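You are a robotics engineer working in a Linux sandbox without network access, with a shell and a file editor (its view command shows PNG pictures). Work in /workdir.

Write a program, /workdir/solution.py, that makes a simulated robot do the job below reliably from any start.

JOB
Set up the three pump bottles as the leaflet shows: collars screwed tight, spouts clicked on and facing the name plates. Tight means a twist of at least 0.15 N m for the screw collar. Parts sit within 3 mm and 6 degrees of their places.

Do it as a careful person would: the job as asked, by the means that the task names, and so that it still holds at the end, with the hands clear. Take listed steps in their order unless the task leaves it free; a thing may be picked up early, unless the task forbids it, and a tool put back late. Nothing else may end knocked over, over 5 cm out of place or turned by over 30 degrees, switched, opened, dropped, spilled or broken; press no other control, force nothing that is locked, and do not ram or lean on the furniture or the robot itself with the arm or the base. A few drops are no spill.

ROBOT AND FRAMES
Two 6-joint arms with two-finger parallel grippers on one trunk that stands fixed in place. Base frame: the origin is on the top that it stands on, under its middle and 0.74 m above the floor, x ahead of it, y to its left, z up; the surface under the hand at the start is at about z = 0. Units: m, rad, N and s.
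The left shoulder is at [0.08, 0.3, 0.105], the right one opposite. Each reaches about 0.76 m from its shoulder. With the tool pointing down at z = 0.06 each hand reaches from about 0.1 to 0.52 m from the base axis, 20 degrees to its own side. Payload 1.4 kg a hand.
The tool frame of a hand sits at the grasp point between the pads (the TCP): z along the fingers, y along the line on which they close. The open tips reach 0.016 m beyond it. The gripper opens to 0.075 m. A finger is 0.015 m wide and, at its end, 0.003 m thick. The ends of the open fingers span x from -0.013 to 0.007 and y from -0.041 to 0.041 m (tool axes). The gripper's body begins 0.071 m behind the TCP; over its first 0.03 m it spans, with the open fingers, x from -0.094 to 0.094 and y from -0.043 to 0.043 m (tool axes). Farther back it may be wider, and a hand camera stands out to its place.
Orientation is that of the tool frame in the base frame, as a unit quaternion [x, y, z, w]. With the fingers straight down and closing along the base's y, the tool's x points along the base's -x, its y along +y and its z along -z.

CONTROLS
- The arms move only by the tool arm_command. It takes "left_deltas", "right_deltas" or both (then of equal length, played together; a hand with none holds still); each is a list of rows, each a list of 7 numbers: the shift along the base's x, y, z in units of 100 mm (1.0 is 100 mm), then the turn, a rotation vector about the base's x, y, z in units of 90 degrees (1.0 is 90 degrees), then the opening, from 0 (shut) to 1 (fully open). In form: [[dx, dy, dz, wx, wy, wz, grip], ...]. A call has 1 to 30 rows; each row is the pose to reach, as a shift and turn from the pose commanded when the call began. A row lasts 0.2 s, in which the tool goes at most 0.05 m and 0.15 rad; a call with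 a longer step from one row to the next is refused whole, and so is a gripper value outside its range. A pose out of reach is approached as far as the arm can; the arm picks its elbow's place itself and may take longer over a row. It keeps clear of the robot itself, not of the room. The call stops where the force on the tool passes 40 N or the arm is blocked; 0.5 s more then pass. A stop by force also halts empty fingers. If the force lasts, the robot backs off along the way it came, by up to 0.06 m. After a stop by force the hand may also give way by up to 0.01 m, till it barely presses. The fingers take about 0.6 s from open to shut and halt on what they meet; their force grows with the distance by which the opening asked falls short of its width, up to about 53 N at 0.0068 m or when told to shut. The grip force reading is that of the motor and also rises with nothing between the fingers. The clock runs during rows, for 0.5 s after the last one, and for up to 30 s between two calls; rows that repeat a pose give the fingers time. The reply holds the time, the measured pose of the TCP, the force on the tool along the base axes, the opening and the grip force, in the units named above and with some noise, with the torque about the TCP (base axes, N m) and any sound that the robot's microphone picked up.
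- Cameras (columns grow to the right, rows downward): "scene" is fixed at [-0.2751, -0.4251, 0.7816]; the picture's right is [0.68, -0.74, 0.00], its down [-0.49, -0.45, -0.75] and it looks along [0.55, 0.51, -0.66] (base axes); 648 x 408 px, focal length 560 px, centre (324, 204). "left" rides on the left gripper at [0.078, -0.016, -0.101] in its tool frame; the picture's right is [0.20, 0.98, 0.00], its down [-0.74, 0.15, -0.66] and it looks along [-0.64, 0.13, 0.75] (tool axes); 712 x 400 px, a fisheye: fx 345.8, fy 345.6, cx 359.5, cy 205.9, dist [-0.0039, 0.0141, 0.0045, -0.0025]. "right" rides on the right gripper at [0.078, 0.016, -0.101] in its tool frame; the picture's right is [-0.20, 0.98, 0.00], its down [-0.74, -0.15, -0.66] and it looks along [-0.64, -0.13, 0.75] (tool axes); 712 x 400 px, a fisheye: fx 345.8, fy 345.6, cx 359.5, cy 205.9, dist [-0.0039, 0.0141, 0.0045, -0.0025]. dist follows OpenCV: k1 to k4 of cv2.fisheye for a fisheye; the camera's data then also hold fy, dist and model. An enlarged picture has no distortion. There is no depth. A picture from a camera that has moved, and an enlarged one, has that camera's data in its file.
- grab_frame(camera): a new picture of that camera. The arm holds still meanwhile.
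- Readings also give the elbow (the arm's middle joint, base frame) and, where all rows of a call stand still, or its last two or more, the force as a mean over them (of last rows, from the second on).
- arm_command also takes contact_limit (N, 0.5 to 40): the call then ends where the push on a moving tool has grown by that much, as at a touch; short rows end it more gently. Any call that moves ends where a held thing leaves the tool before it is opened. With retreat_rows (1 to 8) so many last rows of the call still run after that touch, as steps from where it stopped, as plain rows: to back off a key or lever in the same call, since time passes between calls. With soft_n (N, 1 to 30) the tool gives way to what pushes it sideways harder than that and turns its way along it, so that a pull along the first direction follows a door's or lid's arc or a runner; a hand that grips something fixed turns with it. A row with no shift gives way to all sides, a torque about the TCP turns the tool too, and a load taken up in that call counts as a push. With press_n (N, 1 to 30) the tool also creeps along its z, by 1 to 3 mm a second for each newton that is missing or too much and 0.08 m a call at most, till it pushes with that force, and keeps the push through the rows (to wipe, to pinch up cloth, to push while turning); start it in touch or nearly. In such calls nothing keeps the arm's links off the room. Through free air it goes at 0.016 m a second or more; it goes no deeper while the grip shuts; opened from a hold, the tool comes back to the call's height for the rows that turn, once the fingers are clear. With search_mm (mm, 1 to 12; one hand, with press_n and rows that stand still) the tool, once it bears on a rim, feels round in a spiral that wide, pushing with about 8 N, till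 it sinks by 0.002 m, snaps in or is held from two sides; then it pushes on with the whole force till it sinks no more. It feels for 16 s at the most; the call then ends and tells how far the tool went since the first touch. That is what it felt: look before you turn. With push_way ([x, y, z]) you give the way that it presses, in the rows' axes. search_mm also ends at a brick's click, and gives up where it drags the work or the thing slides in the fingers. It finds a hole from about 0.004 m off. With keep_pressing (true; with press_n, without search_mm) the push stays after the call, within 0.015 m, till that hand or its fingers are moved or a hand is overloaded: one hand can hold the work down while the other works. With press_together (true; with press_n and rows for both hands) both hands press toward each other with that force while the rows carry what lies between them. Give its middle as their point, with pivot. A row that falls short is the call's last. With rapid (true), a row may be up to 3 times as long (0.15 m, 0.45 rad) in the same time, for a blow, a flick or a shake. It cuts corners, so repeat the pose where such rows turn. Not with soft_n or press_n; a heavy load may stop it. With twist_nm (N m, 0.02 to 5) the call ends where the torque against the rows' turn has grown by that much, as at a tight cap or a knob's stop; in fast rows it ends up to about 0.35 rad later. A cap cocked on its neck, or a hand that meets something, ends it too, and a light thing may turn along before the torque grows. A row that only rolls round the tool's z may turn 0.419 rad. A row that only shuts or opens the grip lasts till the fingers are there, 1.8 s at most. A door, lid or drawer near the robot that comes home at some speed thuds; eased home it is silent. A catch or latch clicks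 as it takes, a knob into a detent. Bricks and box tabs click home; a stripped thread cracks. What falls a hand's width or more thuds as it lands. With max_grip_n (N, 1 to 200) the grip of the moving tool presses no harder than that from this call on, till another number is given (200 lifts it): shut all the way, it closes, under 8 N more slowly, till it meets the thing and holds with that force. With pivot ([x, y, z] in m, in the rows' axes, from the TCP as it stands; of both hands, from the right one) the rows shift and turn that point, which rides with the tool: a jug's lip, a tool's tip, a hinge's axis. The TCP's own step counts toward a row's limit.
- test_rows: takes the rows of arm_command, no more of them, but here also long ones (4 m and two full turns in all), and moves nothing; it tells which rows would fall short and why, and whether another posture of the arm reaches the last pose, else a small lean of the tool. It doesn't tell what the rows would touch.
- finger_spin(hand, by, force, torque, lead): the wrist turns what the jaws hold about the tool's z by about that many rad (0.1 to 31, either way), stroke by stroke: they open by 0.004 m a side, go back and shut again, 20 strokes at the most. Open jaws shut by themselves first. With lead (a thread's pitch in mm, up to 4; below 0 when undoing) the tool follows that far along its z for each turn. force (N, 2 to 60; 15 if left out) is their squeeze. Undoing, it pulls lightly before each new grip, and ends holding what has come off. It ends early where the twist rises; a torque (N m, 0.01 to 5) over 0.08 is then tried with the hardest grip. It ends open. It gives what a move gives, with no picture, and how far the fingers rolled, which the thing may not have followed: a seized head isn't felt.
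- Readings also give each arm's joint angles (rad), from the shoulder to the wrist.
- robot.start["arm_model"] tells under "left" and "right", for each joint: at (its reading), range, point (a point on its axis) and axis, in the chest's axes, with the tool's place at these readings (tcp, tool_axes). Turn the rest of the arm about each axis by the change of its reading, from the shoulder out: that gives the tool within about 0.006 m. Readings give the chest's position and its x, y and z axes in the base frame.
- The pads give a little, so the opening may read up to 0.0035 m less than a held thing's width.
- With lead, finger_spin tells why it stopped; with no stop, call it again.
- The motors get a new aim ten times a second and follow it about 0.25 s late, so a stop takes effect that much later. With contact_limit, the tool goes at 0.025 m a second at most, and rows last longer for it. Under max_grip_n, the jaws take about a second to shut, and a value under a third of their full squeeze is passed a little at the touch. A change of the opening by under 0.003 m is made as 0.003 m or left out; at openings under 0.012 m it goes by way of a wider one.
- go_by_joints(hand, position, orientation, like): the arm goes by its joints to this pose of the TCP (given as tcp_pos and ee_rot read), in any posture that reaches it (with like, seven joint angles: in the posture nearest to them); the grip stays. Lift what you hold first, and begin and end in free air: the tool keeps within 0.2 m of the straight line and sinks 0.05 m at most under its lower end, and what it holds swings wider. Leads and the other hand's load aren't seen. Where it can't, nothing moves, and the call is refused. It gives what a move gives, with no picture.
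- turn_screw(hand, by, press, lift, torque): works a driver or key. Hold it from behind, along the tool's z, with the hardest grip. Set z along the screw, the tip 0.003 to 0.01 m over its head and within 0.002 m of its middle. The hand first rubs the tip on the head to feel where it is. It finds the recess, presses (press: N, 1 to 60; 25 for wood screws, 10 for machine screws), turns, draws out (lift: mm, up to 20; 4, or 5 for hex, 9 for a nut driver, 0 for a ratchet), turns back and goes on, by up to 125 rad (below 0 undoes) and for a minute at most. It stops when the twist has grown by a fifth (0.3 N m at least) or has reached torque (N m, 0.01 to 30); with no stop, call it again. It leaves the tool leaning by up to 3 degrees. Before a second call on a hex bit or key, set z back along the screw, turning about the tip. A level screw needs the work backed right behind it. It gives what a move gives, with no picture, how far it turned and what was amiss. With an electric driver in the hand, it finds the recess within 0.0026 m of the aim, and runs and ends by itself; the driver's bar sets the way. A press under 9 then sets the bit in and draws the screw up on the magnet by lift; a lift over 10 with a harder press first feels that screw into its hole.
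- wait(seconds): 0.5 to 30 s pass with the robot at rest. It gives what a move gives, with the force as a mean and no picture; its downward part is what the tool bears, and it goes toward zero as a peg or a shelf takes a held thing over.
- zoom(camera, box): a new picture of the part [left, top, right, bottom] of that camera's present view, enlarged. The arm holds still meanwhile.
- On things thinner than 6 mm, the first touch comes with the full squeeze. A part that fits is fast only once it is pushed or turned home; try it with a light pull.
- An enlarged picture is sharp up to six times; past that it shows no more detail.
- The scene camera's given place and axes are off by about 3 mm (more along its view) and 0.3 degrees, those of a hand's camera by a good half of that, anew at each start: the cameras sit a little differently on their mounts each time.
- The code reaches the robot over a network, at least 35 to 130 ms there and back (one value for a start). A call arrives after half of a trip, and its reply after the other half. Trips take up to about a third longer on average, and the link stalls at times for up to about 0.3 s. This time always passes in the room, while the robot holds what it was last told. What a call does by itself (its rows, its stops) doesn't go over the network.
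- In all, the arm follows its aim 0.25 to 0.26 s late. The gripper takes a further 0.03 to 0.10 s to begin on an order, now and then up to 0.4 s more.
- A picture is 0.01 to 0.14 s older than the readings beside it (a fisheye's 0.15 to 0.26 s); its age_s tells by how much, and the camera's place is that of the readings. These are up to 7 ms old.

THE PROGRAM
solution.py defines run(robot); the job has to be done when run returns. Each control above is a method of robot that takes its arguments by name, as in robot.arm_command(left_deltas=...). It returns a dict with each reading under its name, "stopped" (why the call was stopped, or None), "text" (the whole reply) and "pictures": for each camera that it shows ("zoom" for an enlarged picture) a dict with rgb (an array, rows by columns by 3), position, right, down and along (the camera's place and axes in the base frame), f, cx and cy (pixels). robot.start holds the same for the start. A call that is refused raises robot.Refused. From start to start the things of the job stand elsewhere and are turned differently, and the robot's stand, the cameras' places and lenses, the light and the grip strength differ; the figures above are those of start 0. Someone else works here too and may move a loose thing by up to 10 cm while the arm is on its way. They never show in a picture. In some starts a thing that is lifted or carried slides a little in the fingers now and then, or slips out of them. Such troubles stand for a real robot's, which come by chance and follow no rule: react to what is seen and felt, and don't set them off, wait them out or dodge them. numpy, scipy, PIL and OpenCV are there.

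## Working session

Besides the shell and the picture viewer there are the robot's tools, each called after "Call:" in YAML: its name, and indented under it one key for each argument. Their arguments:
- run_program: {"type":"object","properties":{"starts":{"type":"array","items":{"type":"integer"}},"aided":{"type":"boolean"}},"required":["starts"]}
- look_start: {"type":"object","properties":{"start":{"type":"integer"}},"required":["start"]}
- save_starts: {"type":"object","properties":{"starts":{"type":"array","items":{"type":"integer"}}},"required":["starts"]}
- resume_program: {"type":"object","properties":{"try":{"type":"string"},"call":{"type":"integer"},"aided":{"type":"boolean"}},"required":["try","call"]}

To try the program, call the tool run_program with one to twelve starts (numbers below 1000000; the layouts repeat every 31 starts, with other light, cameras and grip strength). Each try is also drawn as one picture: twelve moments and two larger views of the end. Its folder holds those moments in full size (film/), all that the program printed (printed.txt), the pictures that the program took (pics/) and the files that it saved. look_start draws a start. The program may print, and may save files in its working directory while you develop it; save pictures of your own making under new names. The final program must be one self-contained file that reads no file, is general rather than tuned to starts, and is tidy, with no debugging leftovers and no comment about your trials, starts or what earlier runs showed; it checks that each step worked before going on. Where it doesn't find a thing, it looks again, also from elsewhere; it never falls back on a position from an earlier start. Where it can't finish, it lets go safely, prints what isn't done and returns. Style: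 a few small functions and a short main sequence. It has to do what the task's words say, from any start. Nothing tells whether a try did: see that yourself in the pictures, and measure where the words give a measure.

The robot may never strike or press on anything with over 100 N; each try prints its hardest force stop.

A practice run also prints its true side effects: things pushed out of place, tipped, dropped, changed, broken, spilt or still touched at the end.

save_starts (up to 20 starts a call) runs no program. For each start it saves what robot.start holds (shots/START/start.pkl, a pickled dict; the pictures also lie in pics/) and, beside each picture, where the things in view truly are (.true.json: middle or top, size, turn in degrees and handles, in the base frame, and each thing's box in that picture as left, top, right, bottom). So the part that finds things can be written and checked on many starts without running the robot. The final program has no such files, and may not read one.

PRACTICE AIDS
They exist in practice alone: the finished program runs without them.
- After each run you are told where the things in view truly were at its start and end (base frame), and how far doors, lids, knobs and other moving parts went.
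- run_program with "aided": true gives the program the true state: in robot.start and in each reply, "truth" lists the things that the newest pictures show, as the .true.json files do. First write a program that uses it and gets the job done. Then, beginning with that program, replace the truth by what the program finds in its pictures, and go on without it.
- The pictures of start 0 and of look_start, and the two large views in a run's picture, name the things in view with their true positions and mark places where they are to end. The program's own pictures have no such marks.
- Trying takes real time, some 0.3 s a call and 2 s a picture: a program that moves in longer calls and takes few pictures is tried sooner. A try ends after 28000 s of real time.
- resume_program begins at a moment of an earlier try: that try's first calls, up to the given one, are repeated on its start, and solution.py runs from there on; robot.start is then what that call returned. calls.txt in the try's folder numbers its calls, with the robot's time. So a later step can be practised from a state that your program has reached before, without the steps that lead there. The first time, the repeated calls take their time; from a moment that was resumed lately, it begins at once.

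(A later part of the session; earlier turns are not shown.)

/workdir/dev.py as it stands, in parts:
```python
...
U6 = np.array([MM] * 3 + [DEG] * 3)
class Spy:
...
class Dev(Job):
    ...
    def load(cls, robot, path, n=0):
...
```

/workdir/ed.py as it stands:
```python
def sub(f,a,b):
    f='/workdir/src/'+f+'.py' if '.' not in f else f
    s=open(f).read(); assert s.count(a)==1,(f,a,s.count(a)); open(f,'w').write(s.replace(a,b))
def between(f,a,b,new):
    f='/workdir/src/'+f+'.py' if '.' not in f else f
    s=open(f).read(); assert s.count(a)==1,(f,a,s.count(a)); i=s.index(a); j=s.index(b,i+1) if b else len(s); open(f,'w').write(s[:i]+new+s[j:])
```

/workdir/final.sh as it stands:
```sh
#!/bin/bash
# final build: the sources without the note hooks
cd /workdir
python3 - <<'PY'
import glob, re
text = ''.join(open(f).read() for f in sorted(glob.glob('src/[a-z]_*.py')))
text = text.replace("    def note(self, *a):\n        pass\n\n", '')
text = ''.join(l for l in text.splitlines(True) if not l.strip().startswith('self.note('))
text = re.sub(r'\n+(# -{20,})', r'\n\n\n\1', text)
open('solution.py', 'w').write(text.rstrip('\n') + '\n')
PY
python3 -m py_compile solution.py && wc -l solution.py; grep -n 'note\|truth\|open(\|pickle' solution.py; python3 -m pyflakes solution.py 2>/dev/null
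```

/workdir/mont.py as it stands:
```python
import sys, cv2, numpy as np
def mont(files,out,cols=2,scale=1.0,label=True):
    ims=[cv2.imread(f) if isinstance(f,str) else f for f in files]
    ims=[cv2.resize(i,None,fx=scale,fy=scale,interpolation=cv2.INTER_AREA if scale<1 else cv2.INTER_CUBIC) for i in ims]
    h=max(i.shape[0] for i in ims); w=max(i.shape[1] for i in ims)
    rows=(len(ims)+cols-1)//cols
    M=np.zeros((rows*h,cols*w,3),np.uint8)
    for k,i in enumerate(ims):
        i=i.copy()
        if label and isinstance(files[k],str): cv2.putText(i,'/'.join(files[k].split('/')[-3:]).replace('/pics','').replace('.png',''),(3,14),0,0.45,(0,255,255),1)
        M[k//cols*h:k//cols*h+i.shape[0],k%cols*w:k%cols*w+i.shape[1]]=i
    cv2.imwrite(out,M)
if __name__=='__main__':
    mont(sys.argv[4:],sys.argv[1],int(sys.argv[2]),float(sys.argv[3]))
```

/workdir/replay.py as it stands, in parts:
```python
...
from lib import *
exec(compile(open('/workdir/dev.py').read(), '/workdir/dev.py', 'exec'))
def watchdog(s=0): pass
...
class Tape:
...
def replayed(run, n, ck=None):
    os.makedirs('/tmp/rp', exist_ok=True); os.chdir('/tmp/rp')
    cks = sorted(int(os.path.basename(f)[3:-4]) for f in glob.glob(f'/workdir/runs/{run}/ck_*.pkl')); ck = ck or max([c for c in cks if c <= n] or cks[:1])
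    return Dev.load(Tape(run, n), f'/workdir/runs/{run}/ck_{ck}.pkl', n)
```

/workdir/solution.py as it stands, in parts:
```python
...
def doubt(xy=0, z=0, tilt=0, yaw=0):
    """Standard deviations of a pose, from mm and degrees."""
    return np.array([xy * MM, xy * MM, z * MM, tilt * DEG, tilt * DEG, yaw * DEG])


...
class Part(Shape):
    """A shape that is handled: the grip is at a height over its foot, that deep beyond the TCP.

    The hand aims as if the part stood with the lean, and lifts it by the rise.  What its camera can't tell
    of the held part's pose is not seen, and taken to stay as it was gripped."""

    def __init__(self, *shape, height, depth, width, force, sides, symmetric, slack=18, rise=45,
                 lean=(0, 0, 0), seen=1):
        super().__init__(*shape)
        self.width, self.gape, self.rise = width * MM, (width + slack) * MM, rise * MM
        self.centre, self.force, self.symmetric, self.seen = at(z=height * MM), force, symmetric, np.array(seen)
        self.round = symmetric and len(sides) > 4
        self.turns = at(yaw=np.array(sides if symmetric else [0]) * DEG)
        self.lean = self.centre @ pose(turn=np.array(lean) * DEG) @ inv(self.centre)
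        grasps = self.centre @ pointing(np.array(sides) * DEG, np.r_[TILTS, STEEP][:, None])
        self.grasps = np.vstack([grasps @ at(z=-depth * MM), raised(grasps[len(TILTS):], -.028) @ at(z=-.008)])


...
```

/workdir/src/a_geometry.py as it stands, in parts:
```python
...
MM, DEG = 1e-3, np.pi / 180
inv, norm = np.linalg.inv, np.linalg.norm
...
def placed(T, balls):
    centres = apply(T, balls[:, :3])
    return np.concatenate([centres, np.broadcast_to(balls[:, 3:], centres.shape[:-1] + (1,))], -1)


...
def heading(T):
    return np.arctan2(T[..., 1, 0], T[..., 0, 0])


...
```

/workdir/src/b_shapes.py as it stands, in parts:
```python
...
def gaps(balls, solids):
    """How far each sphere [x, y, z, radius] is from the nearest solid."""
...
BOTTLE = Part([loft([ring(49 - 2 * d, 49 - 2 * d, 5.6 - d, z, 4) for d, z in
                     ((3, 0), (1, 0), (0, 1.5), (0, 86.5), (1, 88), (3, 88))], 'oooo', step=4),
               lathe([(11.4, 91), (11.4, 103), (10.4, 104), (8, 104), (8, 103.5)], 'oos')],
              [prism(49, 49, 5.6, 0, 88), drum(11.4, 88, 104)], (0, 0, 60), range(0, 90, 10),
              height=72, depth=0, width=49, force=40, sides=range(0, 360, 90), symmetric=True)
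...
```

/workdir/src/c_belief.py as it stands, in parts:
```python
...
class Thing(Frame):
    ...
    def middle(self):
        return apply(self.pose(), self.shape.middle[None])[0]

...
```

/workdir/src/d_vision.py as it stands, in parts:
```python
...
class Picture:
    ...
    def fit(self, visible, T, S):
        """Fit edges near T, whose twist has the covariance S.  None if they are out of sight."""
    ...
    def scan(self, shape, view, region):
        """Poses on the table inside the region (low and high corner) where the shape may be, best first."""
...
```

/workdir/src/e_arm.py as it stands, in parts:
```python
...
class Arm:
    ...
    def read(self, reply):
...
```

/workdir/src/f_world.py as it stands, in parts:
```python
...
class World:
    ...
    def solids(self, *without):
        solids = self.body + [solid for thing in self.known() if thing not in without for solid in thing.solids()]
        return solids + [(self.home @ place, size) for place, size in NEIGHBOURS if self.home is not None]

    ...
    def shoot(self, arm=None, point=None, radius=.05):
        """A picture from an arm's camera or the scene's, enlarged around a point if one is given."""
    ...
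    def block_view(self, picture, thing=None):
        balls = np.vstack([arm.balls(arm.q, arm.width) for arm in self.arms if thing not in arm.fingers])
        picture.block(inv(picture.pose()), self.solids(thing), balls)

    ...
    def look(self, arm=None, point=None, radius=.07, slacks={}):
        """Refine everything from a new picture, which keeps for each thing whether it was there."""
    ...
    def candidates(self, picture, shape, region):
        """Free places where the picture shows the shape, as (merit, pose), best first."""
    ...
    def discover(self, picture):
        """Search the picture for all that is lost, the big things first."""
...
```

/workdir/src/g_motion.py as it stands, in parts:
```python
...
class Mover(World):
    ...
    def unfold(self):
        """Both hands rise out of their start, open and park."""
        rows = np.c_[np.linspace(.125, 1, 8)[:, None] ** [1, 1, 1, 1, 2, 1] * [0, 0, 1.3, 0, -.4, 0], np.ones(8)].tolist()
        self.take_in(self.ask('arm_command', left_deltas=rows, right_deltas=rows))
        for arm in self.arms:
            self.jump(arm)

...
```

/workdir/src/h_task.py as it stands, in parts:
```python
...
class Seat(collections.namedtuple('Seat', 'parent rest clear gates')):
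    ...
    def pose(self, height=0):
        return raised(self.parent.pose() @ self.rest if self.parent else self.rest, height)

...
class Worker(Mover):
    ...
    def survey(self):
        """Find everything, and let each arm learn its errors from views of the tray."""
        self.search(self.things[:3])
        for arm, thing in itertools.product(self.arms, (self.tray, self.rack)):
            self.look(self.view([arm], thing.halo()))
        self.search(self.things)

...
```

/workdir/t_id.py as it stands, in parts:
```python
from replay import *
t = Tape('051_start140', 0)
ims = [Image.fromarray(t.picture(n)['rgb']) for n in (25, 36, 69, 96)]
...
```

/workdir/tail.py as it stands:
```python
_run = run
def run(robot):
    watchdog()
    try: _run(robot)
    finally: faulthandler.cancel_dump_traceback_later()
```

```bash
cd /workdir && cat lib.py | head -20; cat > /tmp/t1.py <<'E'
import sys; sys.path.insert(0,'/workdir')
from replay import *
w = replayed('051_start140', 34, 97)
L = w.robot.r.L
print([(k, L[k][1]) for k in range(32,38)])
r = L[34][3]
for a in w.arms: a.read(r); a.command = a.q
b = min(w.bottles, key=lambda t: norm(t.middle()[:2]-[.2,-.208])); T0 = b.pose(); print(b.middle(), heading(T0)/DEG)
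b.rest = b.parent = None
w.look(w.arms[0])
point = np.array([.201,-.212,.06])
p = w.shoot(w.arms[0], point, .06)
w.block_view(p); view = inv(p.pose())
print('cam', p.pose()[:3,3], 'dist', norm(p.pose()[:3,3]-point))
print('scan', [ (T[:3,3]/MM).round() for T in p.scan(BOTTLE, view, point[:2] + np.array([[-.02],[.02]]))])
print('cands', [(m,(T[:3,3]/MM).round()) for m,T in w.candidates(p, BOTTLE, point[:2] + np.array([[-.02],[.02]]))])
f = p.fit(partial(p.visible, BOTTLE), view @ T0, BOTTLE.loose); print(f.agreement, f.shown, f.twist/U6)
E
timeout 200 python3 /tmp/t1.py
```

```text
import pickle,sys,time,json,glob,os
from mont import mont
PARTS=os.environ.get('PARTS','a_geometry b_shapes c_belief d_vision e_arm f_world g_motion h_task i_job').split()
for n in PARTS: exec(compile(open(f'/workdir/src/{n}.py').read(),f'/workdir/src/{n}.py','exec'))
np.set_printoptions(precision=2,suppress=True,linewidth=170)
def start(s): return pickle.load(open(f'/workdir/shots/{s}/start.pkl','rb'))
def truth(s):
    th={}
    for f in sorted(glob.glob(f'/workdir/shots/{s}/pics/*.true.json')):
        for t in json.load(open(f))['things']: th[(t['name'],tuple(t['centre']))]=t
    return list(th.values())
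def dots(I,uv,col=(0,255,0),scale=1):
    for u in (uv+.5)*scale-.5: cv2.circle(I,tuple(int(x) for x in (u*8).round().clip(-1e5,1e5)),7,col,-1,cv2.LINE_AA,3)
[(32, 'zoom'), (33, 'arm_command'), (34, 'arm_command'), (35, 'grab_frame'), (36, 'zoom'), (37, 'zoom')]
[ 0.2  -0.21  0.06] 44.91894664527043
  35   look l w [-0.3  0.4  0.1  0.1 -0.  -0.1] tr85 fi90 fi99 tr99 ra83 ~ra84 ra83 bo67 bo96 pu81 pu87 co81 co95 co99 sp60 sp83 na85 na83 na98
cam [0.13 0.13 0.27] dist 0.40698694348851405
scan [array([ 199., -208.,    0.]), array([ 220., -196.,    0.]), array([ 211., -229.,    0.])]
cands [(np.float64(0.8571428571428571), array([ 199., -209.,    0.])), (np.float64(0.22699386503067484), array([ 210., -228.,    0.])), (np.float64(0.19631901840490798), array([ 219., -196.,    0.]))]
0.8571428571428571 1.0 [ 0.4   0.97  1.03 -0.33  0.09 -0.17]
```

```bash
cd /workdir && cat > /tmp/t1.py <<'E'
import sys; sys.path.insert(0,'/workdir')
from replay import *
os.chdir('/tmp/rp')
st = pickle.load(open('/workdir/runs/051_start140/ck_97.pkl','rb'))
t = Tape('051_start140', 0); t.start = st['start']
w = Dev(Spy(t))
class Stop(Exception): pass
_id = World.identify
def ident(s, arm, point):
    if s.robot.n == 35:
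        p = w.shoot(arm, point, .06)
        w.block_view(p); view = inv(p.pose())
        R = point[:2] + np.array([[-.02],[.02]])
        for T in p.scan(BOTTLE, view, R):
            f = p.fit(partial(p.visible, BOTTLE), view @ T, BOTTLE.loose)
            print((T[:3,3]/MM).round(), heading(T)/DEG, f.agreement, f.shown, f.twist/U6, gaps(placed(T, BOTTLE.balls), w.solids(None)).min())
        raise Stop
    _id(s, arm, point)
World.identify = ident
import io, contextlib
try:
    w.discover(w.shoot()); w.unfold(); w.survey()
except Stop: pass
E
timeout 280 python3 /tmp/t1.py | tail -6
```

```text
   [33 arm_command] 
   [34 arm_command] 
  35   look l w [-1.  -0.1  0.3  0.1 -0.  -0. ] tr87 fi89 fi99 tr99 ra84 ~ra86 ra84 bo68 bo98 pu79 pu88 co81 co95 co99 sp81 na85 na85 na98
[ 202. -208.    0.] 29.999999999999996 0.4472049689440994 1.0 [-3.05  1.21  0.36 -0.08 -0.26 -0.76] 0.08113246795606716
[ 220. -196.    0.] 40.0 0.2037037037037037 1.0 [ 1.55  1.06 -0.02  0.1   0.04 -0.38] 0.07513039548597378
[ 211. -226.    0.] 9.999999999999998 0.22085889570552147 1.0 [ 0.23 -0.53  0.12  0.    0.09  2.5 ] 0.09013246795606714
```

```bash
cd /workdir && sed -i 's/f = p.fit(partial(p.visible, BOTTLE), view @ T, BOTTLE.loose)/for yy in (4,7,10):\n              f = p.fit(partial(p.visible, BOTTLE), view @ T, np.diag(doubt(3,1,.3,yy)**2))/; s/^            print((T/              print(yy,(T/' /tmp/t1.py && timeout 280 python3 /tmp/t1.py | tail -9; grep -n "LOOSE\|\.loose" src/*.py | cut -c1-170
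```

```text
4 [ 202. -208.    0.] 29.999999999999996 0.4472049689440994 1.0 [-3.05  1.21  0.36 -0.08 -0.26 -0.76] 0.08113246795606716
7 [ 202. -208.    0.] 29.999999999999996 0.8633540372670807 1.0 [-1.43  0.59  1.08 -0.38  0.03 14.63] 0.08113246795606716
10 [ 202. -208.    0.] 29.999999999999996 0.8571428571428571 1.0 [-1.44  0.49  1.05 -0.39  0.03 14.72] 0.08113246795606716
4 [ 220. -196.    0.] 40.0 0.2037037037037037 1.0 [ 1.55  1.06 -0.02  0.1   0.04 -0.38] 0.07513039548597378
7 [ 220. -196.    0.] 40.0 0.20121951219512196 1.0 [ 1.05  0.55 -0.24  0.08  0.16 -8.73] 0.07513039548597378
10 [ 220. -196.    0.] 40.0 0.18902439024390244 1.0 [ 1.21  0.74 -0.13  0.09  0.14 -8.96] 0.07513039548597378
4 [ 211. -226.    0.] 9.999999999999998 0.22085889570552147 1.0 [ 0.23 -0.53  0.12  0.    0.09  2.5 ] 0.09013246795606714
7 [ 211. -226.    0.] 9.999999999999998 0.2545454545454545 1.0 [-1.92 -1.77  0.09 -0.08  0.04 -6.08] 0.09013246795606714
10 [ 211. -226.    0.] 9.999999999999998 0.26666666666666666 1.0 [-1.96 -2.02 -0.03 -0.08  0.05 -6.36] 0.09013246795606714
src/b_shapes.py:90:LOOSE, FALLEN = doubt(3, 1, .3, 4), doubt(7, 7, 7, 10)
src/b_shapes.py:95:    seen, step, loose, upright, fallen = 1, 3 * MM, np.diag(LOOSE ** 2), True, None
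src/b_shapes.py:137:        shape.step, shape.loose, shape.upright = 5 * MM, spread.T @ spread, False
src/c_belief.py:69:        self.loosen(sigma)
src/f_world.py:105:                thing.loosen(slack)
src/f_world.py:154:            fit = picture.fit(partial(picture.visible, shape), view @ T, J @ self.belief.P @ J.T + shape.loose)
src/f_world.py:195:        S, merits = shape.loose, []
src/h_task.py:192:        thing.loosen(jolt * thing.shape.seen * doubt(.3, .3, min(2, .06 / thing.shape.centre[2, 3]), .5))
src/h_task.py:236:            arm.held.loosen(doubt(tilt=.7))
src/h_task.py:238:                bearer.loosen(doubt(.5))
src/h_task.py:334:        collar.loosen(doubt(0, .4))
src/h_task.py:335:        collar.parent.loosen(doubt(.5, 0, 0, 1.5))
src/h_task.py:336:        self.tray.loosen(doubt(.5, 0, 0, .3))
src/i_job.py:84:            thing.put(seat.parent, seat.rest, LOOSE)
```

```bash
cd /workdir && python3 - <<'E'
from ed import *
sub('b_shapes', '''of the held part's pose is not seen, and taken to stay as it was gripped."""
''', '''of the held part's pose is not seen, and taken to stay as it was gripped."""
    loose = np.diag(doubt(3, 1, .3, 8) ** 2)
''')
E
./final.sh; cp -r src old/src_052; cp solution.py old/final_052.py; grep -n "loose = " solution.py; python3 -m pyflakes solution.py 2>&1 | head
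```

```text
1695 solution.py
440:        """Take note of what may hide things."""
240:    loose = np.diag(doubt(3, 1, .3, 8) ** 2)
1302:        loose = [other for other in self.known() if other.parent is None and other is not thing and isinstance(other.shape, Part)]
python3.13: No module named pyflakes
```

Call:
run_program:
  starts: [20,21,22,23,24,25,26,27,28,29,30,155]

```text
start 20: the program ran to its end; ended at 1347 s after 702 calls; force stops 0; side effects: none; picture: runs/052_start20/film.png
truly, at the start (base frame, m): blue square bottle middle [0.446, -0.139, 0.052], turned -50.0 degrees; white pump middle [0.449, 0.231, 0.072], turned 103.0 degrees; blue name plate middle [0.405, 0.147, 0.024], turned -77.0 degrees; cream square bottle middle [0.442, -0.032, 0.052], turned -33.0 degrees; white pump middle [0.389, 0.217, 0.072], turned 103.0 degrees; cream name plate middle [0.345, 0.133, 0.024], turned -77.0 degrees; red square bottle middle [0.15, -0.177, 0.052], turned 76.0 degrees; white pump middle [0.328, 0.203, 0.072], turned 103.0 degrees; red name plate middle [0.466, 0.161, 0.024], turned -77.0 degrees; screw collar middle [0.231, -0.007, 0.008], turned -93.0 degrees; pump spout middle [0.154, 0.166, 0.011], turned 155.0 degrees; screw collar middle [0.14, 0.062, 0.008], turned -137.0 degrees; pump spout middle [0.2, -0.088, 0.011], turned -73.0 degrees; screw collar middle [0.242, 0.086, 0.008], turned 62.0 degrees; pump spout middle [0.354, -0.231, 0.011], turned 78.0 degrees; medium hair roller middle [0.363, 0.311, 0.031], turned 90.0 degrees
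truly, at the end (base frame, m): blue square bottle middle [0.354, 0.035, 0.06], turned -2.0 degrees; white pump middle [0.354, -0.115, 0.086], turned 105.0 degrees; blue name plate middle [0.303, 0.035, 0.038], turned -90.0 degrees; cream square bottle middle [0.354, -0.04, 0.06], turned -2.0 degrees; white pump middle [0.354, -0.04, 0.086], turned 102.0 degrees; cream name plate middle [0.303, -0.04, 0.038], turned -91.0 degrees; red square bottle middle [0.354, -0.115, 0.06], turned 88.0 degrees; white pump middle [0.354, 0.034, 0.086], turned 103.0 degrees; red name plate middle [0.303, -0.115, 0.038], turned -91.0 degrees; screw collar middle [0.354, -0.115, 0.109], turned -86.0 degrees; pump spout middle [0.34, 0.034, 0.149], turned -88.0 degrees; screw collar middle [0.354, 0.035, 0.109], turned -144.0 degrees; pump spout middle [0.34, -0.115, 0.149], turned -90.0 degrees; screw collar middle [0.354, -0.04, 0.109], turned 53.0 degrees; pump spout middle [0.339, -0.04, 0.149], turned -91.0 degrees; toy duck middle [0.21, -0.52, 0.021], turned -60.0 degrees
The three pump bottles are set up.

start 21: the program ran to its end; ended at 1441 s after 779 calls; force stops 0; side effects: none; picture: runs/052_start21/film.png
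truly, at the start (base frame, m): blue square bottle middle [0.382, -0.255, 0.052], turned -2.0 degrees; white pump middle [0.46, 0.243, 0.072], turned 108.0 degrees; blue name plate middle [0.423, 0.155, 0.024], turned -72.0 degrees; cream square bottle middle [0.243, -0.323, 0.052], turned -108.0 degrees; white pump middle [0.401, 0.224, 0.072], turned 108.0 degrees; cream name plate middle [0.364, 0.136, 0.024], turned -72.0 degrees; red square bottle middle [0.202, -0.177, 0.052], turned -64.0 degrees; white pump middle [0.343, 0.204, 0.072], turned 108.0 degrees; red name plate middle [0.482, 0.175, 0.024], turned -72.0 degrees; screw collar middle [0.226, 0.167, 0.008], turned -18.0 degrees; pump spout middle [0.244, -0.097, 0.011], turned -19.0 degrees; screw collar middle [0.034, 0.132, 0.008], turned 133.0 degrees; pump spout middle [0.231, 0.014, 0.011], turned -40.0 degrees; screw collar middle [0.45, -0.066, 0.008], turned -95.0 degrees; pump spout middle [0.475, -0.263, 0.011], turned -58.0 degrees; medium hair roller middle [0.363, 0.311, 0.031], turned 90.0 degrees
truly, at the end (base frame, m): blue square bottle middle [0.355, 0.035, 0.06], turned 90.0 degrees; white pump middle [0.354, -0.115, 0.086], turned 50.0 degrees; blue name plate middle [0.303, 0.036, 0.038], turned -90.0 degrees; cream square bottle middle [0.354, -0.04, 0.06], turned -2.0 degrees; white pump middle [0.354, -0.04, 0.086], turned 27.0 degrees; cream name plate middle [0.303, -0.04, 0.038], turned -90.0 degrees; red square bottle middle [0.354, -0.115, 0.06], turned -2.0 degrees; white pump middle [0.355, 0.034, 0.086], turned 89.0 degrees; red name plate middle [0.303, -0.114, 0.038], turned -88.0 degrees; screw collar middle [0.354, -0.04, 0.109], turned -61.0 degrees; pump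 spout middle [0.339, -0.115, 0.149], turned -88.0 degrees; screw collar middle [0.355, 0.035, 0.109], turned 178.0 degrees; pump spout middle [0.339, -0.04, 0.149], turned -90.0 degrees; screw collar middle [0.354, -0.115, 0.109], turned -164.0 degrees; pump spout middle [0.34, 0.034, 0.149], turned -89.0 degrees; large hair roller middle [0.235, 0.445, 0.031], turned 90.0 degrees
Trouble: the name plate leans
The three pump bottles are set up.

start 22: the program ran to its end; ended at 1394 s after 705 calls; force stops 0; side effects: none; picture: runs/052_start22/film.png
truly, at the start (base frame, m): blue square bottle middle [0.238, -0.243, 0.052], turned -81.0 degrees; white pump middle [0.378, 0.208, 0.072], turned 86.0 degrees; blue name plate middle [0.311, 0.141, 0.024], turned -94.0 degrees; cream square bottle middle [0.482, -0.131, 0.052], turned -83.0 degrees; white pump middle [0.317, 0.213, 0.072], turned 86.0 degrees; red square bottle middle [0.318, -0.308, 0.052], turned -45.0 degrees; white pump middle [0.255, 0.218, 0.072], turned 86.0 degrees; red name plate middle [0.373, 0.137, 0.024], turned -94.0 degrees; screw collar middle [0.502, 0.254, 0.008], turned 75.0 degrees; pump spout middle [0.13, 0.119, 0.011], turned -86.0 degrees; pump spout middle [0.481, -0.029, 0.011], turned 61.0 degrees; screw collar middle [0.468, 0.049, 0.008], turned -100.0 degrees; pump spout middle [0.102, -0.164, 0.011], turned -168.0 degrees; medium hair roller middle [0.363, 0.311, 0.031], turned 90.0 degrees; small hair roller middle [0.363, 0.378, 0.031], turned 90.0 degrees; medium hair roller middle [0.465, 0.311, 0.015], turned 90.0 degrees
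truly, at the end (base frame, m): blue square bottle middle [0.354, 0.035, 0.06], turned 178.0 degrees; white pump middle [0.354, -0.115, 0.086], turned 24.0 degrees; blue name plate middle [0.303, 0.035, 0.038], turned -91.0 degrees; cream square bottle middle [0.354, -0.04, 0.06], turned -2.0 degrees; white pump middle [0.354, -0.04, 0.086], turned 85.0 degrees; cream name plate middle [0.303, -0.039, 0.038], turned -92.0 degrees; red square bottle middle [0.354, -0.115, 0.06], turned -2.0 degrees; white pump middle [0.354, 0.035, 0.086], turned 92.0 degrees; red name plate middle [0.302, -0.114, 0.038], turned -90.0 degrees; screw collar middle [0.354, -0.04, 0.109], turned -53.0 degrees; pump spout middle [0.339, -0.115, 0.149], turned -90.0 degrees; screw collar middle [0.354, 0.035, 0.109], turned 64.0 degrees; pump spout middle [0.34, -0.04, 0.149], turned -89.0 degrees; screw collar middle [0.354, -0.115, 0.109], turned -117.0 degrees; pump spout middle [0.339, 0.035, 0.149], turned -91.0 degrees; toy duck middle [0.21, -0.52, 0.021], turned -60.0 degrees
The three pump bottles are set up.

start 23: the program ran to its end; ended at 2200 s after 965 calls; force stops 0; side effects: none; picture: runs/052_start23/film.png
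truly, at the start (base frame, m): blue square bottle middle [0.207, -0.067, 0.052], turned 124.0 degrees; white pump middle [0.458, 0.307, 0.072], turned 78.0 degrees; blue name plate middle [0.382, 0.25, 0.024], turned -102.0 degrees; cream square bottle middle [0.346, -0.205, 0.052], turned 51.0 degrees; white pump middle [0.397, 0.32, 0.072], turned 78.0 degrees; cream name plate middle [0.322, 0.263, 0.024], turned -102.0 degrees; red square bottle middle [0.122, -0.061, 0.052], turned 128.0 degrees; white pump middle [0.337, 0.333, 0.072], turned 78.0 degrees; red name plate middle [0.443, 0.237, 0.024], turned -102.0 degrees; screw collar middle [0.152, 0.192, 0.008], turned 39.0 degrees; pump spout middle [0.252, 0.112, 0.011], turned 9.0 degrees; screw collar middle [0.444, 0.126, 0.008], turned 28.0 degrees; pump spout middle [0.287, -0.094, 0.011], turned 75.0 degrees; screw collar middle [0.133, 0.076, 0.008], turned 53.0 degrees; pump spout middle [0.443, 0.037, 0.011], turned -79.0 degrees; drying rack middle [0.388, 0.279, 0.049], turned 78.0 degrees
truly, at the end (base frame, m): 
Trouble: stopped in row 7 (right hand): the held thing left the tool; the commanded pose is now the measured one
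Trouble: stopped in row 7 (left hand): the held thing left the tool; the commanded pose is now the measured one
Trouble: found no collar
Trouble: found no collar
Trouble: found no collar
Trouble: found no collar
Trouble: found no collar
Trouble: found no collar
Trouble: found no collar
Giving up: found no collar
Not done: collar (red), spout (blue), spout (cream), spout (red), name plate (blue), name plate (cream), name plate (red), tightening (red)

start 24: the program ran to its end; ended at 1535 s after 770 calls; force stops 0; side effects: none; picture: runs/052_start24/film.png
truly, at the start (base frame, m): blue square bottle middle [0.274, -0.248, 0.052], turned -99.0 degrees; white pump middle [0.446, 0.221, 0.072], turned 96.0 degrees; blue name plate middle [0.391, 0.143, 0.024], turned -84.0 degrees; cream square bottle middle [0.438, -0.209, 0.052], turned 171.0 degrees; white pump middle [0.384, 0.214, 0.072], turned 96.0 degrees; cream name plate middle [0.329, 0.136, 0.024], turned -84.0 degrees; red square bottle middle [0.448, -0.32, 0.052], turned -97.0 degrees; white pump middle [0.322, 0.208, 0.072], turned 96.0 degrees; red name plate middle [0.453, 0.149, 0.024], turned -84.0 degrees; screw collar middle [0.163, 0.176, 0.008], turned -26.0 degrees; pump spout middle [0.241, 0.172, 0.011], turned 101.0 degrees; screw collar middle [0.201, -0.115, 0.008], turned 157.0 degrees; pump spout middle [0.467, 0.013, 0.011], turned -123.0 degrees; screw collar middle [0.236, 0.058, 0.008], turned 26.0 degrees; pump spout middle [0.139, -0.113, 0.011], turned 148.0 degrees; medium hair roller middle [0.363, 0.311, 0.031], turned 90.0 degrees
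truly, at the end (base frame, m): blue square bottle middle [0.354, 0.035, 0.06], turned -92.0 degrees; white pump middle [0.354, -0.115, 0.086], turned 103.0 degrees; blue name plate middle [0.303, 0.034, 0.038], turned -91.0 degrees; cream square bottle middle [0.354, -0.04, 0.06], turned -92.0 degrees; white pump middle [0.353, -0.04, 0.086], turned 43.0 degrees; cream name plate middle [0.303, -0.039, 0.038], turned -91.0 degrees; red square bottle middle [0.354, -0.115, 0.06], turned -92.0 degrees; white pump middle [0.354, 0.035, 0.086], turned 87.0 degrees; red name plate middle [0.303, -0.116, 0.038], turned -88.0 degrees; screw collar middle [0.354, 0.035, 0.109], turned -79.0 degrees; pump spout middle [0.339, -0.04, 0.149], turned -89.0 degrees; screw collar middle [0.354, -0.115, 0.109], turned 147.0 degrees; pump spout middle [0.339, 0.035, 0.149], turned -89.0 degrees; screw collar middle [0.354, -0.04, 0.109], turned 6.0 degrees; pump spout middle [0.339, -0.112, 0.148], turned -101.0 degrees; large hair roller middle [0.235, 0.445, 0.031], turned 90.0 degrees
Trouble: the spout is not where it was
Trouble: the name plate leans
The three pump bottles are set up.

start 25: the program ran to its end; ended at 2554 s after 1483 calls; force stops 0; side effects: none; picture: runs/052_start25/film.png
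truly, at the start (base frame, m): blue square bottle middle [0.423, -0.294, 0.052], turned -103.0 degrees; white pump middle [0.431, -0.131, 0.072], turned 76.0 degrees; blue name plate middle [0.353, -0.186, 0.024], turned -104.0 degrees; cream square bottle middle [0.409, -0.561, 0.052], turned -21.0 degrees; white pump middle [0.371, -0.116, 0.072], turned 76.0 degrees; cream name plate middle [0.293, -0.171, 0.024], turned -104.0 degrees; red square bottle middle [0.012, -0.567, 0.052], turned -167.0 degrees; white pump middle [0.31, -0.101, 0.072], turned 76.0 degrees; red name plate middle [0.413, -0.201, 0.024], turned -104.0 degrees; pump spout middle [0.227, -0.61, 0.011], turned -99.0 degrees; screw collar middle [0.201, -0.418, 0.008], turned -108.0 degrees; pump spout middle [0.316, -0.571, 0.011], turned 7.0 degrees; screw collar middle [0.196, -0.298, 0.008], turned 77.0 degrees; pump spout middle [0.348, -0.638, 0.011], turned 87.0 degrees; roller heater middle [0.285, 0.28, 0.045], turned -90.0 degrees; leaflet middle [0.584, 0.28, 0.133], turned -90.0 degrees
truly, at the end (base frame, m): blue square bottle middle [0.304, -0.315, 0.06], turned -92.0 degrees; white pump middle [0.304, -0.465, 0.086], turned 56.0 degrees; blue name plate middle [0.295, -0.173, 0.024], turned -103.0 degrees; cream square bottle middle [0.304, -0.39, 0.06], turned -92.0 degrees; white pump middle [0.304, -0.39, 0.086], turned 70.0 degrees; cream name plate middle [0.253, -0.391, 0.038], turned -89.0 degrees; red square bottle middle [0.305, -0.465, 0.06], turned -92.0 degrees; white pump middle [0.304, -0.315, 0.086], turned 59.0 degrees; red name plate middle [0.254, -0.466, 0.038], turned -88.0 degrees; screw collar middle [0.304, -0.39, 0.109], turned 139.0 degrees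; pump spout middle [0.29, -0.39, 0.149], turned -90.0 degrees; screw collar middle [0.305, -0.465, 0.109], turned -157.0 degrees; pump spout middle [0.29, -0.465, 0.149], turned -89.0 degrees; screw collar middle [0.304, -0.315, 0.109], turned -20.0 degrees; clear lid middle [0.3, 0.53, 0.049], turned 0.0 degrees; bottle caddy middle [0.29, -0.39, 0.017], turned -90.0 degrees
Trouble: the name plate is out of reach
Trouble: the name plate is out of reach
Trouble: the name plate is out of reach
Trouble: the name plate is out of reach
Trouble: the name plate is out of reach
Trouble: the name plate is out of reach
Trouble: the name plate is out of reach
Trouble: the name plate is out of reach
Giving up: the name plate is out of reach
Not done: name plate (blue)

start 26: the program ran to its end; ended at 1423 s after 728 calls; force stops 0; side effects: none; picture: runs/052_start26/film.png
truly, at the start (base frame, m): blue square bottle middle [0.164, -0.193, 0.052], turned 41.0 degrees; white pump middle [0.459, 0.238, 0.072], turned 97.0 degrees; blue name plate middle [0.409, 0.157, 0.024], turned -80.0 degrees; cream square bottle middle [0.436, -0.268, 0.052], turned -175.0 degrees; white pump middle [0.397, 0.228, 0.072], turned 100.0 degrees; cream name plate middle [0.348, 0.146, 0.024], turned -80.0 degrees; red square bottle middle [0.244, -0.298, 0.052], turned 83.0 degrees; white pump middle [0.337, 0.217, 0.072], turned 100.0 degrees; red name plate middle [0.47, 0.168, 0.024], turned -80.0 degrees; screw collar middle [0.172, 0.137, 0.008], turned -46.0 degrees; pump spout middle [0.451, -0.145, 0.011], turned 26.0 degrees; screw collar middle [0.222, -0.022, 0.008], turned -22.0 degrees; pump spout middle [0.089, 0.123, 0.011], turned 58.0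 degrees; screw collar middle [0.432, 0.073, 0.008], turned -163.0 degrees; pump spout middle [0.191, 0.052, 0.011], turned 24.0 degrees; medium hair roller middle [0.363, 0.311, 0.031], turned 90.0 degrees
truly, at the end (base frame, m): blue square bottle middle [0.354, 0.035, 0.06], turned -2.0 degrees; white pump middle [0.354, -0.115, 0.086], turned 52.0 degrees; blue name plate middle [0.303, 0.035, 0.038], turned -91.0 degrees; cream square bottle middle [0.354, -0.04, 0.06], turned -92.0 degrees; white pump middle [0.354, -0.04, 0.086], turned 54.0 degrees; cream name plate middle [0.303, -0.039, 0.038], turned -91.0 degrees; red square bottle middle [0.354, -0.115, 0.06], turned 88.0 degrees; white pump middle [0.354, 0.035, 0.086], turned 59.0 degrees; red name plate middle [0.303, -0.114, 0.038], turned -92.0 degrees; screw collar middle [0.354, 0.035, 0.109], turned -174.0 degrees; pump spout middle [0.339, -0.04, 0.149], turned -91.0 degrees; screw collar middle [0.354, -0.04, 0.109], turned -27.0 degrees; pump spout middle [0.34, 0.035, 0.149], turned -90.0 degrees; screw collar middle [0.354, -0.115, 0.109], turned -110.0 degrees; pump spout middle [0.34, -0.114, 0.149], turned -91.0 degrees; large hair roller middle [0.235, 0.445, 0.031], turned 90.0 degrees
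The three pump bottles are set up.

start 27: the program ran to its end; ended at 1321 s after 710 calls; force stops 0; side effects: none; picture: runs/052_start27/film.png
truly, at the start (base frame, m): blue square bottle middle [0.224, -0.159, 0.052], turned 41.0 degrees; white pump middle [0.49, 0.337, 0.072], turned 83.0 degrees; blue name plate middle [0.42, 0.273, 0.024], turned -97.0 degrees; cream square bottle middle [0.416, -0.127, 0.052], turned 172.0 degrees; white pump middle [0.429, 0.345, 0.072], turned 83.0 degrees; cream name plate middle [0.358, 0.281, 0.024], turned -97.0 degrees; red square bottle middle [0.131, 0.009, 0.052], turned 119.0 degrees; white pump middle [0.367, 0.353, 0.072], turned 83.0 degrees; red name plate middle [0.481, 0.266, 0.024], turned -97.0 degrees; screw collar middle [0.263, 0.223, 0.008], turned 90.0 degrees; pump spout middle [0.246, 0.328, 0.011], turned 12.0 degrees; screw collar middle [0.47, -0.024, 0.008], turned 44.0 degrees; pump spout middle [0.221, -0.048, 0.011], turned -152.0 degrees; screw collar middle [0.228, 0.074, 0.008], turned -8.0 degrees; pump spout middle [0.126, -0.094, 0.011], turned -156.0 degrees; drying rack middle [0.423, 0.303, 0.049], turned 83.0 degrees
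truly, at the end (base frame, m): blue square bottle middle [0.354, 0.135, 0.06], turned -2.0 degrees; white pump middle [0.354, -0.015, 0.086], turned 42.0 degrees; blue name plate middle [0.303, 0.135, 0.038], turned -92.0 degrees; cream square bottle middle [0.354, 0.06, 0.06], turned 178.0 degrees; white pump middle [0.354, 0.059, 0.086], turned 55.0 degrees; cream name plate middle [0.303, 0.061, 0.038], turned -91.0 degrees; red square bottle middle [0.354, -0.015, 0.06], turned 88.0 degrees; white pump middle [0.355, 0.135, 0.086], turned 41.0 degrees; red name plate middle [0.303, -0.015, 0.038], turned -90.0 degrees; screw collar middle [0.354, 0.135, 0.109], turned 66.0 degrees; pump spout middle [0.34, 0.135, 0.149], turned -90.0 degrees; screw collar middle [0.354, -0.015, 0.109], turned 35.0 degrees; pump spout middle [0.34, 0.059, 0.149], turned -90.0 degrees; screw collar middle [0.354, 0.06, 0.109], turned 18.0 degrees; pump spout middle [0.339, -0.015, 0.149], turned -90.0 degrees; large hair roller middle [0.235, 0.545, 0.031], turned 90.0 degrees
The three pump bottles are set up.

start 28: the program ran to its end; ended at 1007 s after 428 calls; force stops 0; side effects: none; picture: runs/052_start28/film.png
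truly, at the start (base frame, m): blue square bottle middle [0.229, -0.161, 0.052], turned -72.0 degrees; white pump middle [0.434, 0.149, 0.072], turned 95.0 degrees; blue name plate middle [0.379, 0.071, 0.024], turned -85.0 degrees; cream square bottle middle [0.442, -0.126, 0.052], turned -36.0 degrees; white pump middle [0.373, 0.143, 0.072], turned 95.0 degrees; cream name plate middle [0.317, 0.065, 0.024], turned -85.0 degrees; red square bottle middle [0.274, -0.372, 0.052], turned 16.0 degrees; white pump middle [0.311, 0.137, 0.072], turned 95.0 degrees; red name plate middle [0.441, 0.077, 0.024], turned -85.0 degrees; screw collar middle [0.087, 0.063, 0.008], turned 92.0 degrees; pump spout middle [0.223, 0.017, 0.011], turned 57.0 degrees; screw collar middle [0.173, 0.236, 0.008], turned 72.0 degrees; pump spout middle [0.199, -0.237, 0.011], turned 69.0 degrees; screw collar middle [0.146, 0.052, 0.008], turned 165.0 degrees; pump spout middle [0.436, -0.454, 0.011], turned -1.0 degrees; small hair roller middle [0.363, 0.278, 0.031], turned 90.0 degrees
truly, at the end (base frame, m): blue square bottle middle [0.354, -0.066, 0.06], turned -180.0 degrees; white pump middle [0.354, -0.14, 0.086], turned 93.0 degrees; blue name plate middle [0.379, 0.071, 0.024], turned -85.0 degrees; cream square bottle middle [0.354, -0.14, 0.06], turned -2.0 degrees; white pump middle [0.353, -0.065, 0.086], turned 121.0 degrees; cream name plate middle [0.318, 0.066, 0.024], turned -85.0 degrees; red square bottle middle [0.354, -0.215, 0.06], turned -2.0 degrees; white pump middle [0.354, -0.215, 0.086], turned 58.0 degrees; red name plate middle [0.441, 0.077, 0.024], turned -85.0 degrees; screw collar middle [0.354, -0.14, 0.109], turned 84.0 degrees; pump spout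 middle [0.223, 0.017, 0.011], turned 57.0 degrees; screw collar middle [0.173, 0.236, 0.008], turned 72.0 degrees; pump spout middle [0.199, -0.237, 0.011], turned 69.0 degrees; screw collar middle [0.354, -0.215, 0.109], turned 114.0 degrees; pump spout middle [0.436, -0.454, 0.011], turned -1.0 degrees; toy duck middle [0.21, -0.62, 0.021], turned -60.0 degrees
Trouble: too near to the robot itself
Trouble: too near to the robot itself
Trouble: too near to the robot itself
Trouble: too near to the robot itself
Trouble: the collar is out of reach
Trouble: the collar is out of reach
Trouble: the collar is out of reach
Trouble: the collar is out of reach
Giving up: the collar is out of reach
Not done: collar (blue), spout (blue), spout (cream), spout (red), name plate (blue), name plate (cream), name plate (red), tightening (blue)

start 29: the program ran to its end; ended at 1539 s after 801 calls; force stops 0; side effects: none; picture: runs/052_start29/film.png
truly, at the start (base frame, m): blue square bottle middle [0.102, -0.029, 0.052], turned -19.0 degrees; white pump middle [0.464, 0.241, 0.072], turned 99.0 degrees; blue name plate middle [0.414, 0.16, 0.024], turned -81.0 degrees; cream square bottle middle [0.163, -0.178, 0.052], turned 117.0 degrees; white pump middle [0.402, 0.231, 0.072], turned 99.0 degrees; cream name plate middle [0.352, 0.15, 0.024], turned -81.0 degrees; red square bottle middle [0.213, -0.334, 0.052], turned -139.0 degrees; white pump middle [0.341, 0.221, 0.072], turned 99.0 degrees; red name plate middle [0.475, 0.17, 0.024], turned -81.0 degrees; screw collar middle [0.15, 0.149, 0.008], turned 130.0 degrees; pump spout middle [0.209, 0.033, 0.011], turned 81.0 degrees; screw collar middle [0.459, 0.057, 0.008], turned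 87.0 degrees; pump spout middle [0.261, 0.195, 0.011], turned -64.0 degrees; screw collar middle [0.18, -0.056, 0.008], turned -160.0 degrees; pump spout middle [0.419, -0.231, 0.011], turned 149.0 degrees; medium hair roller middle [0.363, 0.311, 0.031], turned 90.0 degrees
truly, at the end (base frame, m): blue square bottle middle [0.354, 0.035, 0.06], turned -2.0 degrees; white pump middle [0.354, -0.115, 0.086], turned 41.0 degrees; blue name plate middle [0.304, 0.036, 0.038], turned -90.0 degrees; cream square bottle middle [0.354, -0.04, 0.06], turned 88.0 degrees; white pump middle [0.354, -0.04, 0.086], turned 44.0 degrees; cream name plate middle [0.303, -0.04, 0.038], turned -89.0 degrees; red square bottle middle [0.354, -0.115, 0.06], turned -92.0 degrees; white pump middle [0.354, 0.035, 0.086], turned 41.0 degrees; red name plate middle [0.303, -0.115, 0.038], turned -89.0 degrees; screw collar middle [0.354, 0.035, 0.109], turned 93.0 degrees; pump spout middle [0.339, -0.04, 0.149], turned -89.0 degrees; screw collar middle [0.354, -0.04, 0.109], turned -55.0 degrees; pump spout middle [0.339, 0.035, 0.149], turned -90.0 degrees; screw collar middle [0.354, -0.115, 0.109], turned 160.0 degrees; pump spout middle [0.34, -0.115, 0.149], turned -89.0 degrees; toy duck middle [0.21, -0.52, 0.021], turned -60.0 degrees
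Trouble: the collar is not where it was
Trouble: the name plate leans
Trouble: the name plate leans
The three pump bottles are set up.

start 30: the program ran to its end; ended at 1399 s after 725 calls; force stops 0; side effects: none; picture: runs/052_start30/film.png
truly, at the start (base frame, m): blue square bottle middle [0.303, -0.199, 0.052], turned 155.0 degrees; white pump middle [0.39, 0.352, 0.072], turned 92.0 degrees; blue name plate middle [0.33, 0.278, 0.024], turned -88.0 degrees; cream square bottle middle [0.427, -0.131, 0.052], turned -127.0 degrees; white pump middle [0.328, 0.35, 0.072], turned 92.0 degrees; cream name plate middle [0.268, 0.276, 0.024], turned -88.0 degrees; red square bottle middle [0.181, -0.116, 0.052], turned -159.0 degrees; white pump middle [0.266, 0.348, 0.072], turned 92.0 degrees; red name plate middle [0.392, 0.28, 0.024], turned -88.0 degrees; screw collar middle [0.154, 0.245, 0.008], turned 162.0 degrees; pump spout middle [0.138, 0.025, 0.011], turned 62.0 degrees; screw collar middle [0.236, 0.118, 0.008], turned -8.0 degrees; pump spout middle [0.436, 0.006, 0.011], turned 107.0 degrees; screw collar middle [0.168, 0.175, 0.008], turned -4.0 degrees; pump spout middle [0.141, 0.123, 0.011], turned 104.0 degrees; drying rack middle [0.329, 0.307, 0.049], turned 92.0 degrees
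truly, at the end (base frame, m): blue square bottle middle [0.354, 0.135, 0.06], turned 88.0 degrees; white pump middle [0.353, -0.015, 0.086], turned 59.0 degrees; blue name plate middle [0.303, 0.135, 0.038], turned -90.0 degrees; cream square bottle middle [0.354, 0.06, 0.06], turned -92.0 degrees; white pump middle [0.354, 0.06, 0.086], turned 55.0 degrees; cream name plate middle [0.303, 0.061, 0.038], turned -91.0 degrees; red square bottle middle [0.354, -0.015, 0.06], turned 178.0 degrees; white pump middle [0.353, 0.135, 0.086], turned 57.0 degrees; red name plate middle [0.303, -0.015, 0.038], turned -90.0 degrees; screw collar middle [0.354, -0.015, 0.109], turned -145.0 degrees; pump spout middle [0.34, 0.06, 0.149], turned -89.0 degrees; screw collar middle [0.354, 0.06, 0.109], turned -66.0 degrees; pump spout middle [0.339, -0.015, 0.149], turned -90.0 degrees; screw collar middle [0.354, 0.135, 0.109], turned -13.0 degrees; pump spout middle [0.339, 0.135, 0.149], turned -89.0 degrees; large hair roller middle [0.235, 0.545, 0.031], turned 90.0 degrees
The three pump bottles are set up.

start 155: the program ran to its end; ended at 1602 s after 873 calls; force stops 0; side effects: none; picture: runs/052_start155/film.png
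truly, at the start (base frame, m): blue square bottle middle [0.226, 0.111, 0.052], turned 122.0 degrees; white pump middle [0.383, 0.303, 0.072], turned 75.0 degrees; blue name plate middle [0.305, 0.249, 0.024], turned -105.0 degrees; cream square bottle middle [0.247, -0.179, 0.052], turned -118.0 degrees; white pump middle [0.323, 0.319, 0.072], turned 75.0 degrees; cream name plate middle [0.245, 0.265, 0.024], turned -105.0 degrees; red square bottle middle [0.455, -0.064, 0.052], turned -16.0 degrees; white pump middle [0.264, 0.336, 0.072], turned 76.0 degrees; red name plate middle [0.365, 0.234, 0.024], turned -105.0 degrees; screw collar middle [0.171, 0.042, 0.008], turned 179.0 degrees; pump spout middle [0.474, 0.039, 0.011], turned 159.0 degrees; screw collar middle [0.557, 0.34, 0.008], turned -139.0 degrees; pump spout middle [0.22, -0.024, 0.011], turned 119.0 degrees; screw collar middle [0.054, 0.17, 0.008], turned -4.0 degrees; pump spout middle [0.349, -0.209, 0.011], turned 90.0 degrees; drying rack middle [0.312, 0.278, 0.049], turned 75.0 degrees
truly, at the end (base frame, m): blue square bottle middle [0.354, 0.135, 0.06], turned 178.0 degrees; white pump middle [0.354, -0.014, 0.086], turned 26.0 degrees; blue name plate middle [0.303, 0.135, 0.038], turned -91.0 degrees; cream square bottle middle [0.354, 0.06, 0.06], turned -2.0 degrees; white pump middle [0.354, 0.061, 0.086], turned 32.0 degrees; cream name plate middle [0.302, 0.06, 0.038], turned -90.0 degrees; red square bottle middle [0.354, -0.015, 0.06], turned -2.0 degrees; white pump middle [0.354, 0.135, 0.086], turned 92.0 degrees; red name plate middle [0.303, -0.014, 0.038], turned -90.0 degrees; screw collar middle [0.354, 0.135, 0.109], turned -126.0 degrees; pump spout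 middle [0.339, 0.061, 0.149], turned -90.0 degrees; screw collar middle [0.354, 0.06, 0.109], turned 111.0 degrees; pump spout middle [0.34, 0.135, 0.149], turned -89.0 degrees; screw collar middle [0.354, -0.015, 0.109], turned 146.0 degrees; pump spout middle [0.339, -0.014, 0.149], turned -91.0 degrees; red bath cup middle [0.25, -0.52, 0.017], turned 90.0 degrees
Trouble: stopped in row 7 (right hand): the held thing left the tool; the commanded pose is now the measured one
Trouble: too near to the robot itself
The three pump bottles are set up.
```

View /workdir/runs/052_start23/film.png

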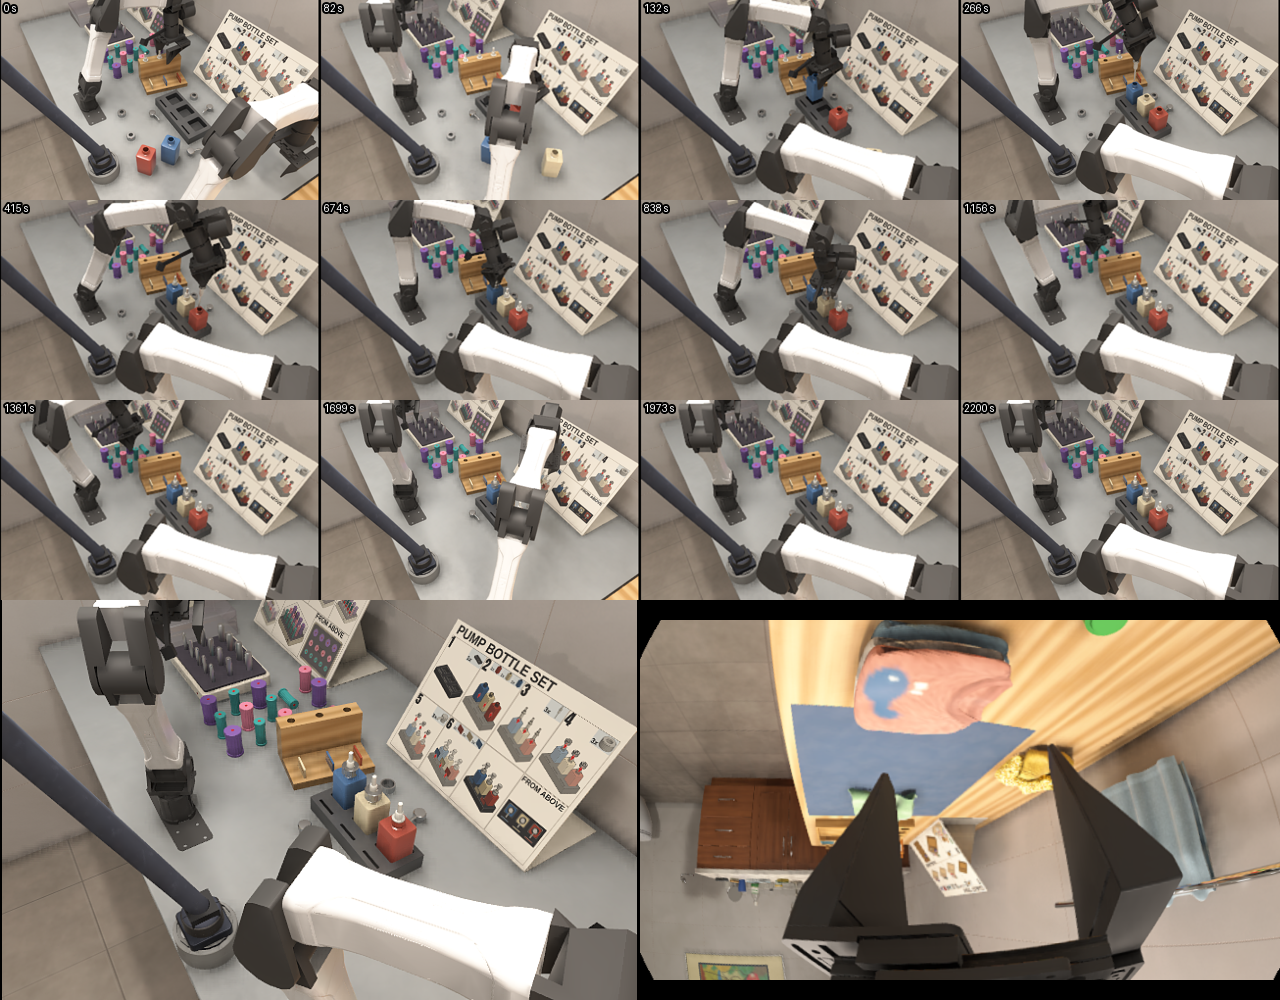

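```bash
cd /workdir; ls runs/052_start23 runs/052_start23/film; ls runs/052_start23/pics | wc -l; grep -n -i "left the tool\|thud" runs/052_start23/calls.txt | cut -c1-250; sed -n 1,12p runs/052_start23/calls.txt | cut -c1-250; cat mm.py; cat x20.py; cat build.sh
```

```text
runs/052_start23:
calls.txt
film
film.png
pics
printed.txt
solution.py

runs/052_start23/film:
00_0s.png
01_82s.png
02_132s.png
03_266s.png
04_415s.png
05_674s.png
06_838s.png
07_1156s.png
08_1361s.png
09_1699s.png
10_1973s.png
11_2200s.png
834
1 0.1 s grab_frame
2 8.9 s zoom
3 10.2 s zoom
4 11.3 s zoom
5 12.6 s zoom
6 13.7 s zoom
7 16.7 s zoom
8 17.3 s zoom
9 18.1 s zoom
10 18.8 s zoom
11 23.3 s zoom
12 24.0 s zoom
import cv2, numpy as np, sys
run, h, cols = sys.argv[1], int(sys.argv[2]), int(sys.argv[3])
ims=[cv2.imread(f'/workdir/runs/{run}/o{int(n):04d}.jpg') for n in sys.argv[4:]]
ims=[cv2.putText(cv2.resize(i,None,fx=h/i.shape[0],fy=h/i.shape[0],interpolation=cv2.INTER_CUBIC),n,(5,20),0,.6,(0,255,255),2) for i,n in zip(ims,sys.argv[4:]) if i is not None]
rows=[np.hstack(ims[k:k+cols]) for k in range(0,len(ims),cols)]
W=max(r.shape[1] for r in rows)
cv2.imwrite('/tmp/a.png',np.vstack([np.pad(r,((0,0),(0,W-r.shape[1]),(0,0))) for r in rows]))
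_job = run
Job = Dev
def run(robot):
    try: _job(Spy(robot))
    except Exception:
        traceback.print_exc(file=sys.stdout); pickle.dump(Spy.log, open('log.pkl', 'wb'))
    print('-' + ' ' * 3000 + '-')
#!/bin/bash
# build.sh experiment.py : dev build
cd /workdir; cat src/[a-z]_*.py dev.py "$@" tail.py > solution.py; python3 -m py_compile solution.py && wc -l solution.py
```

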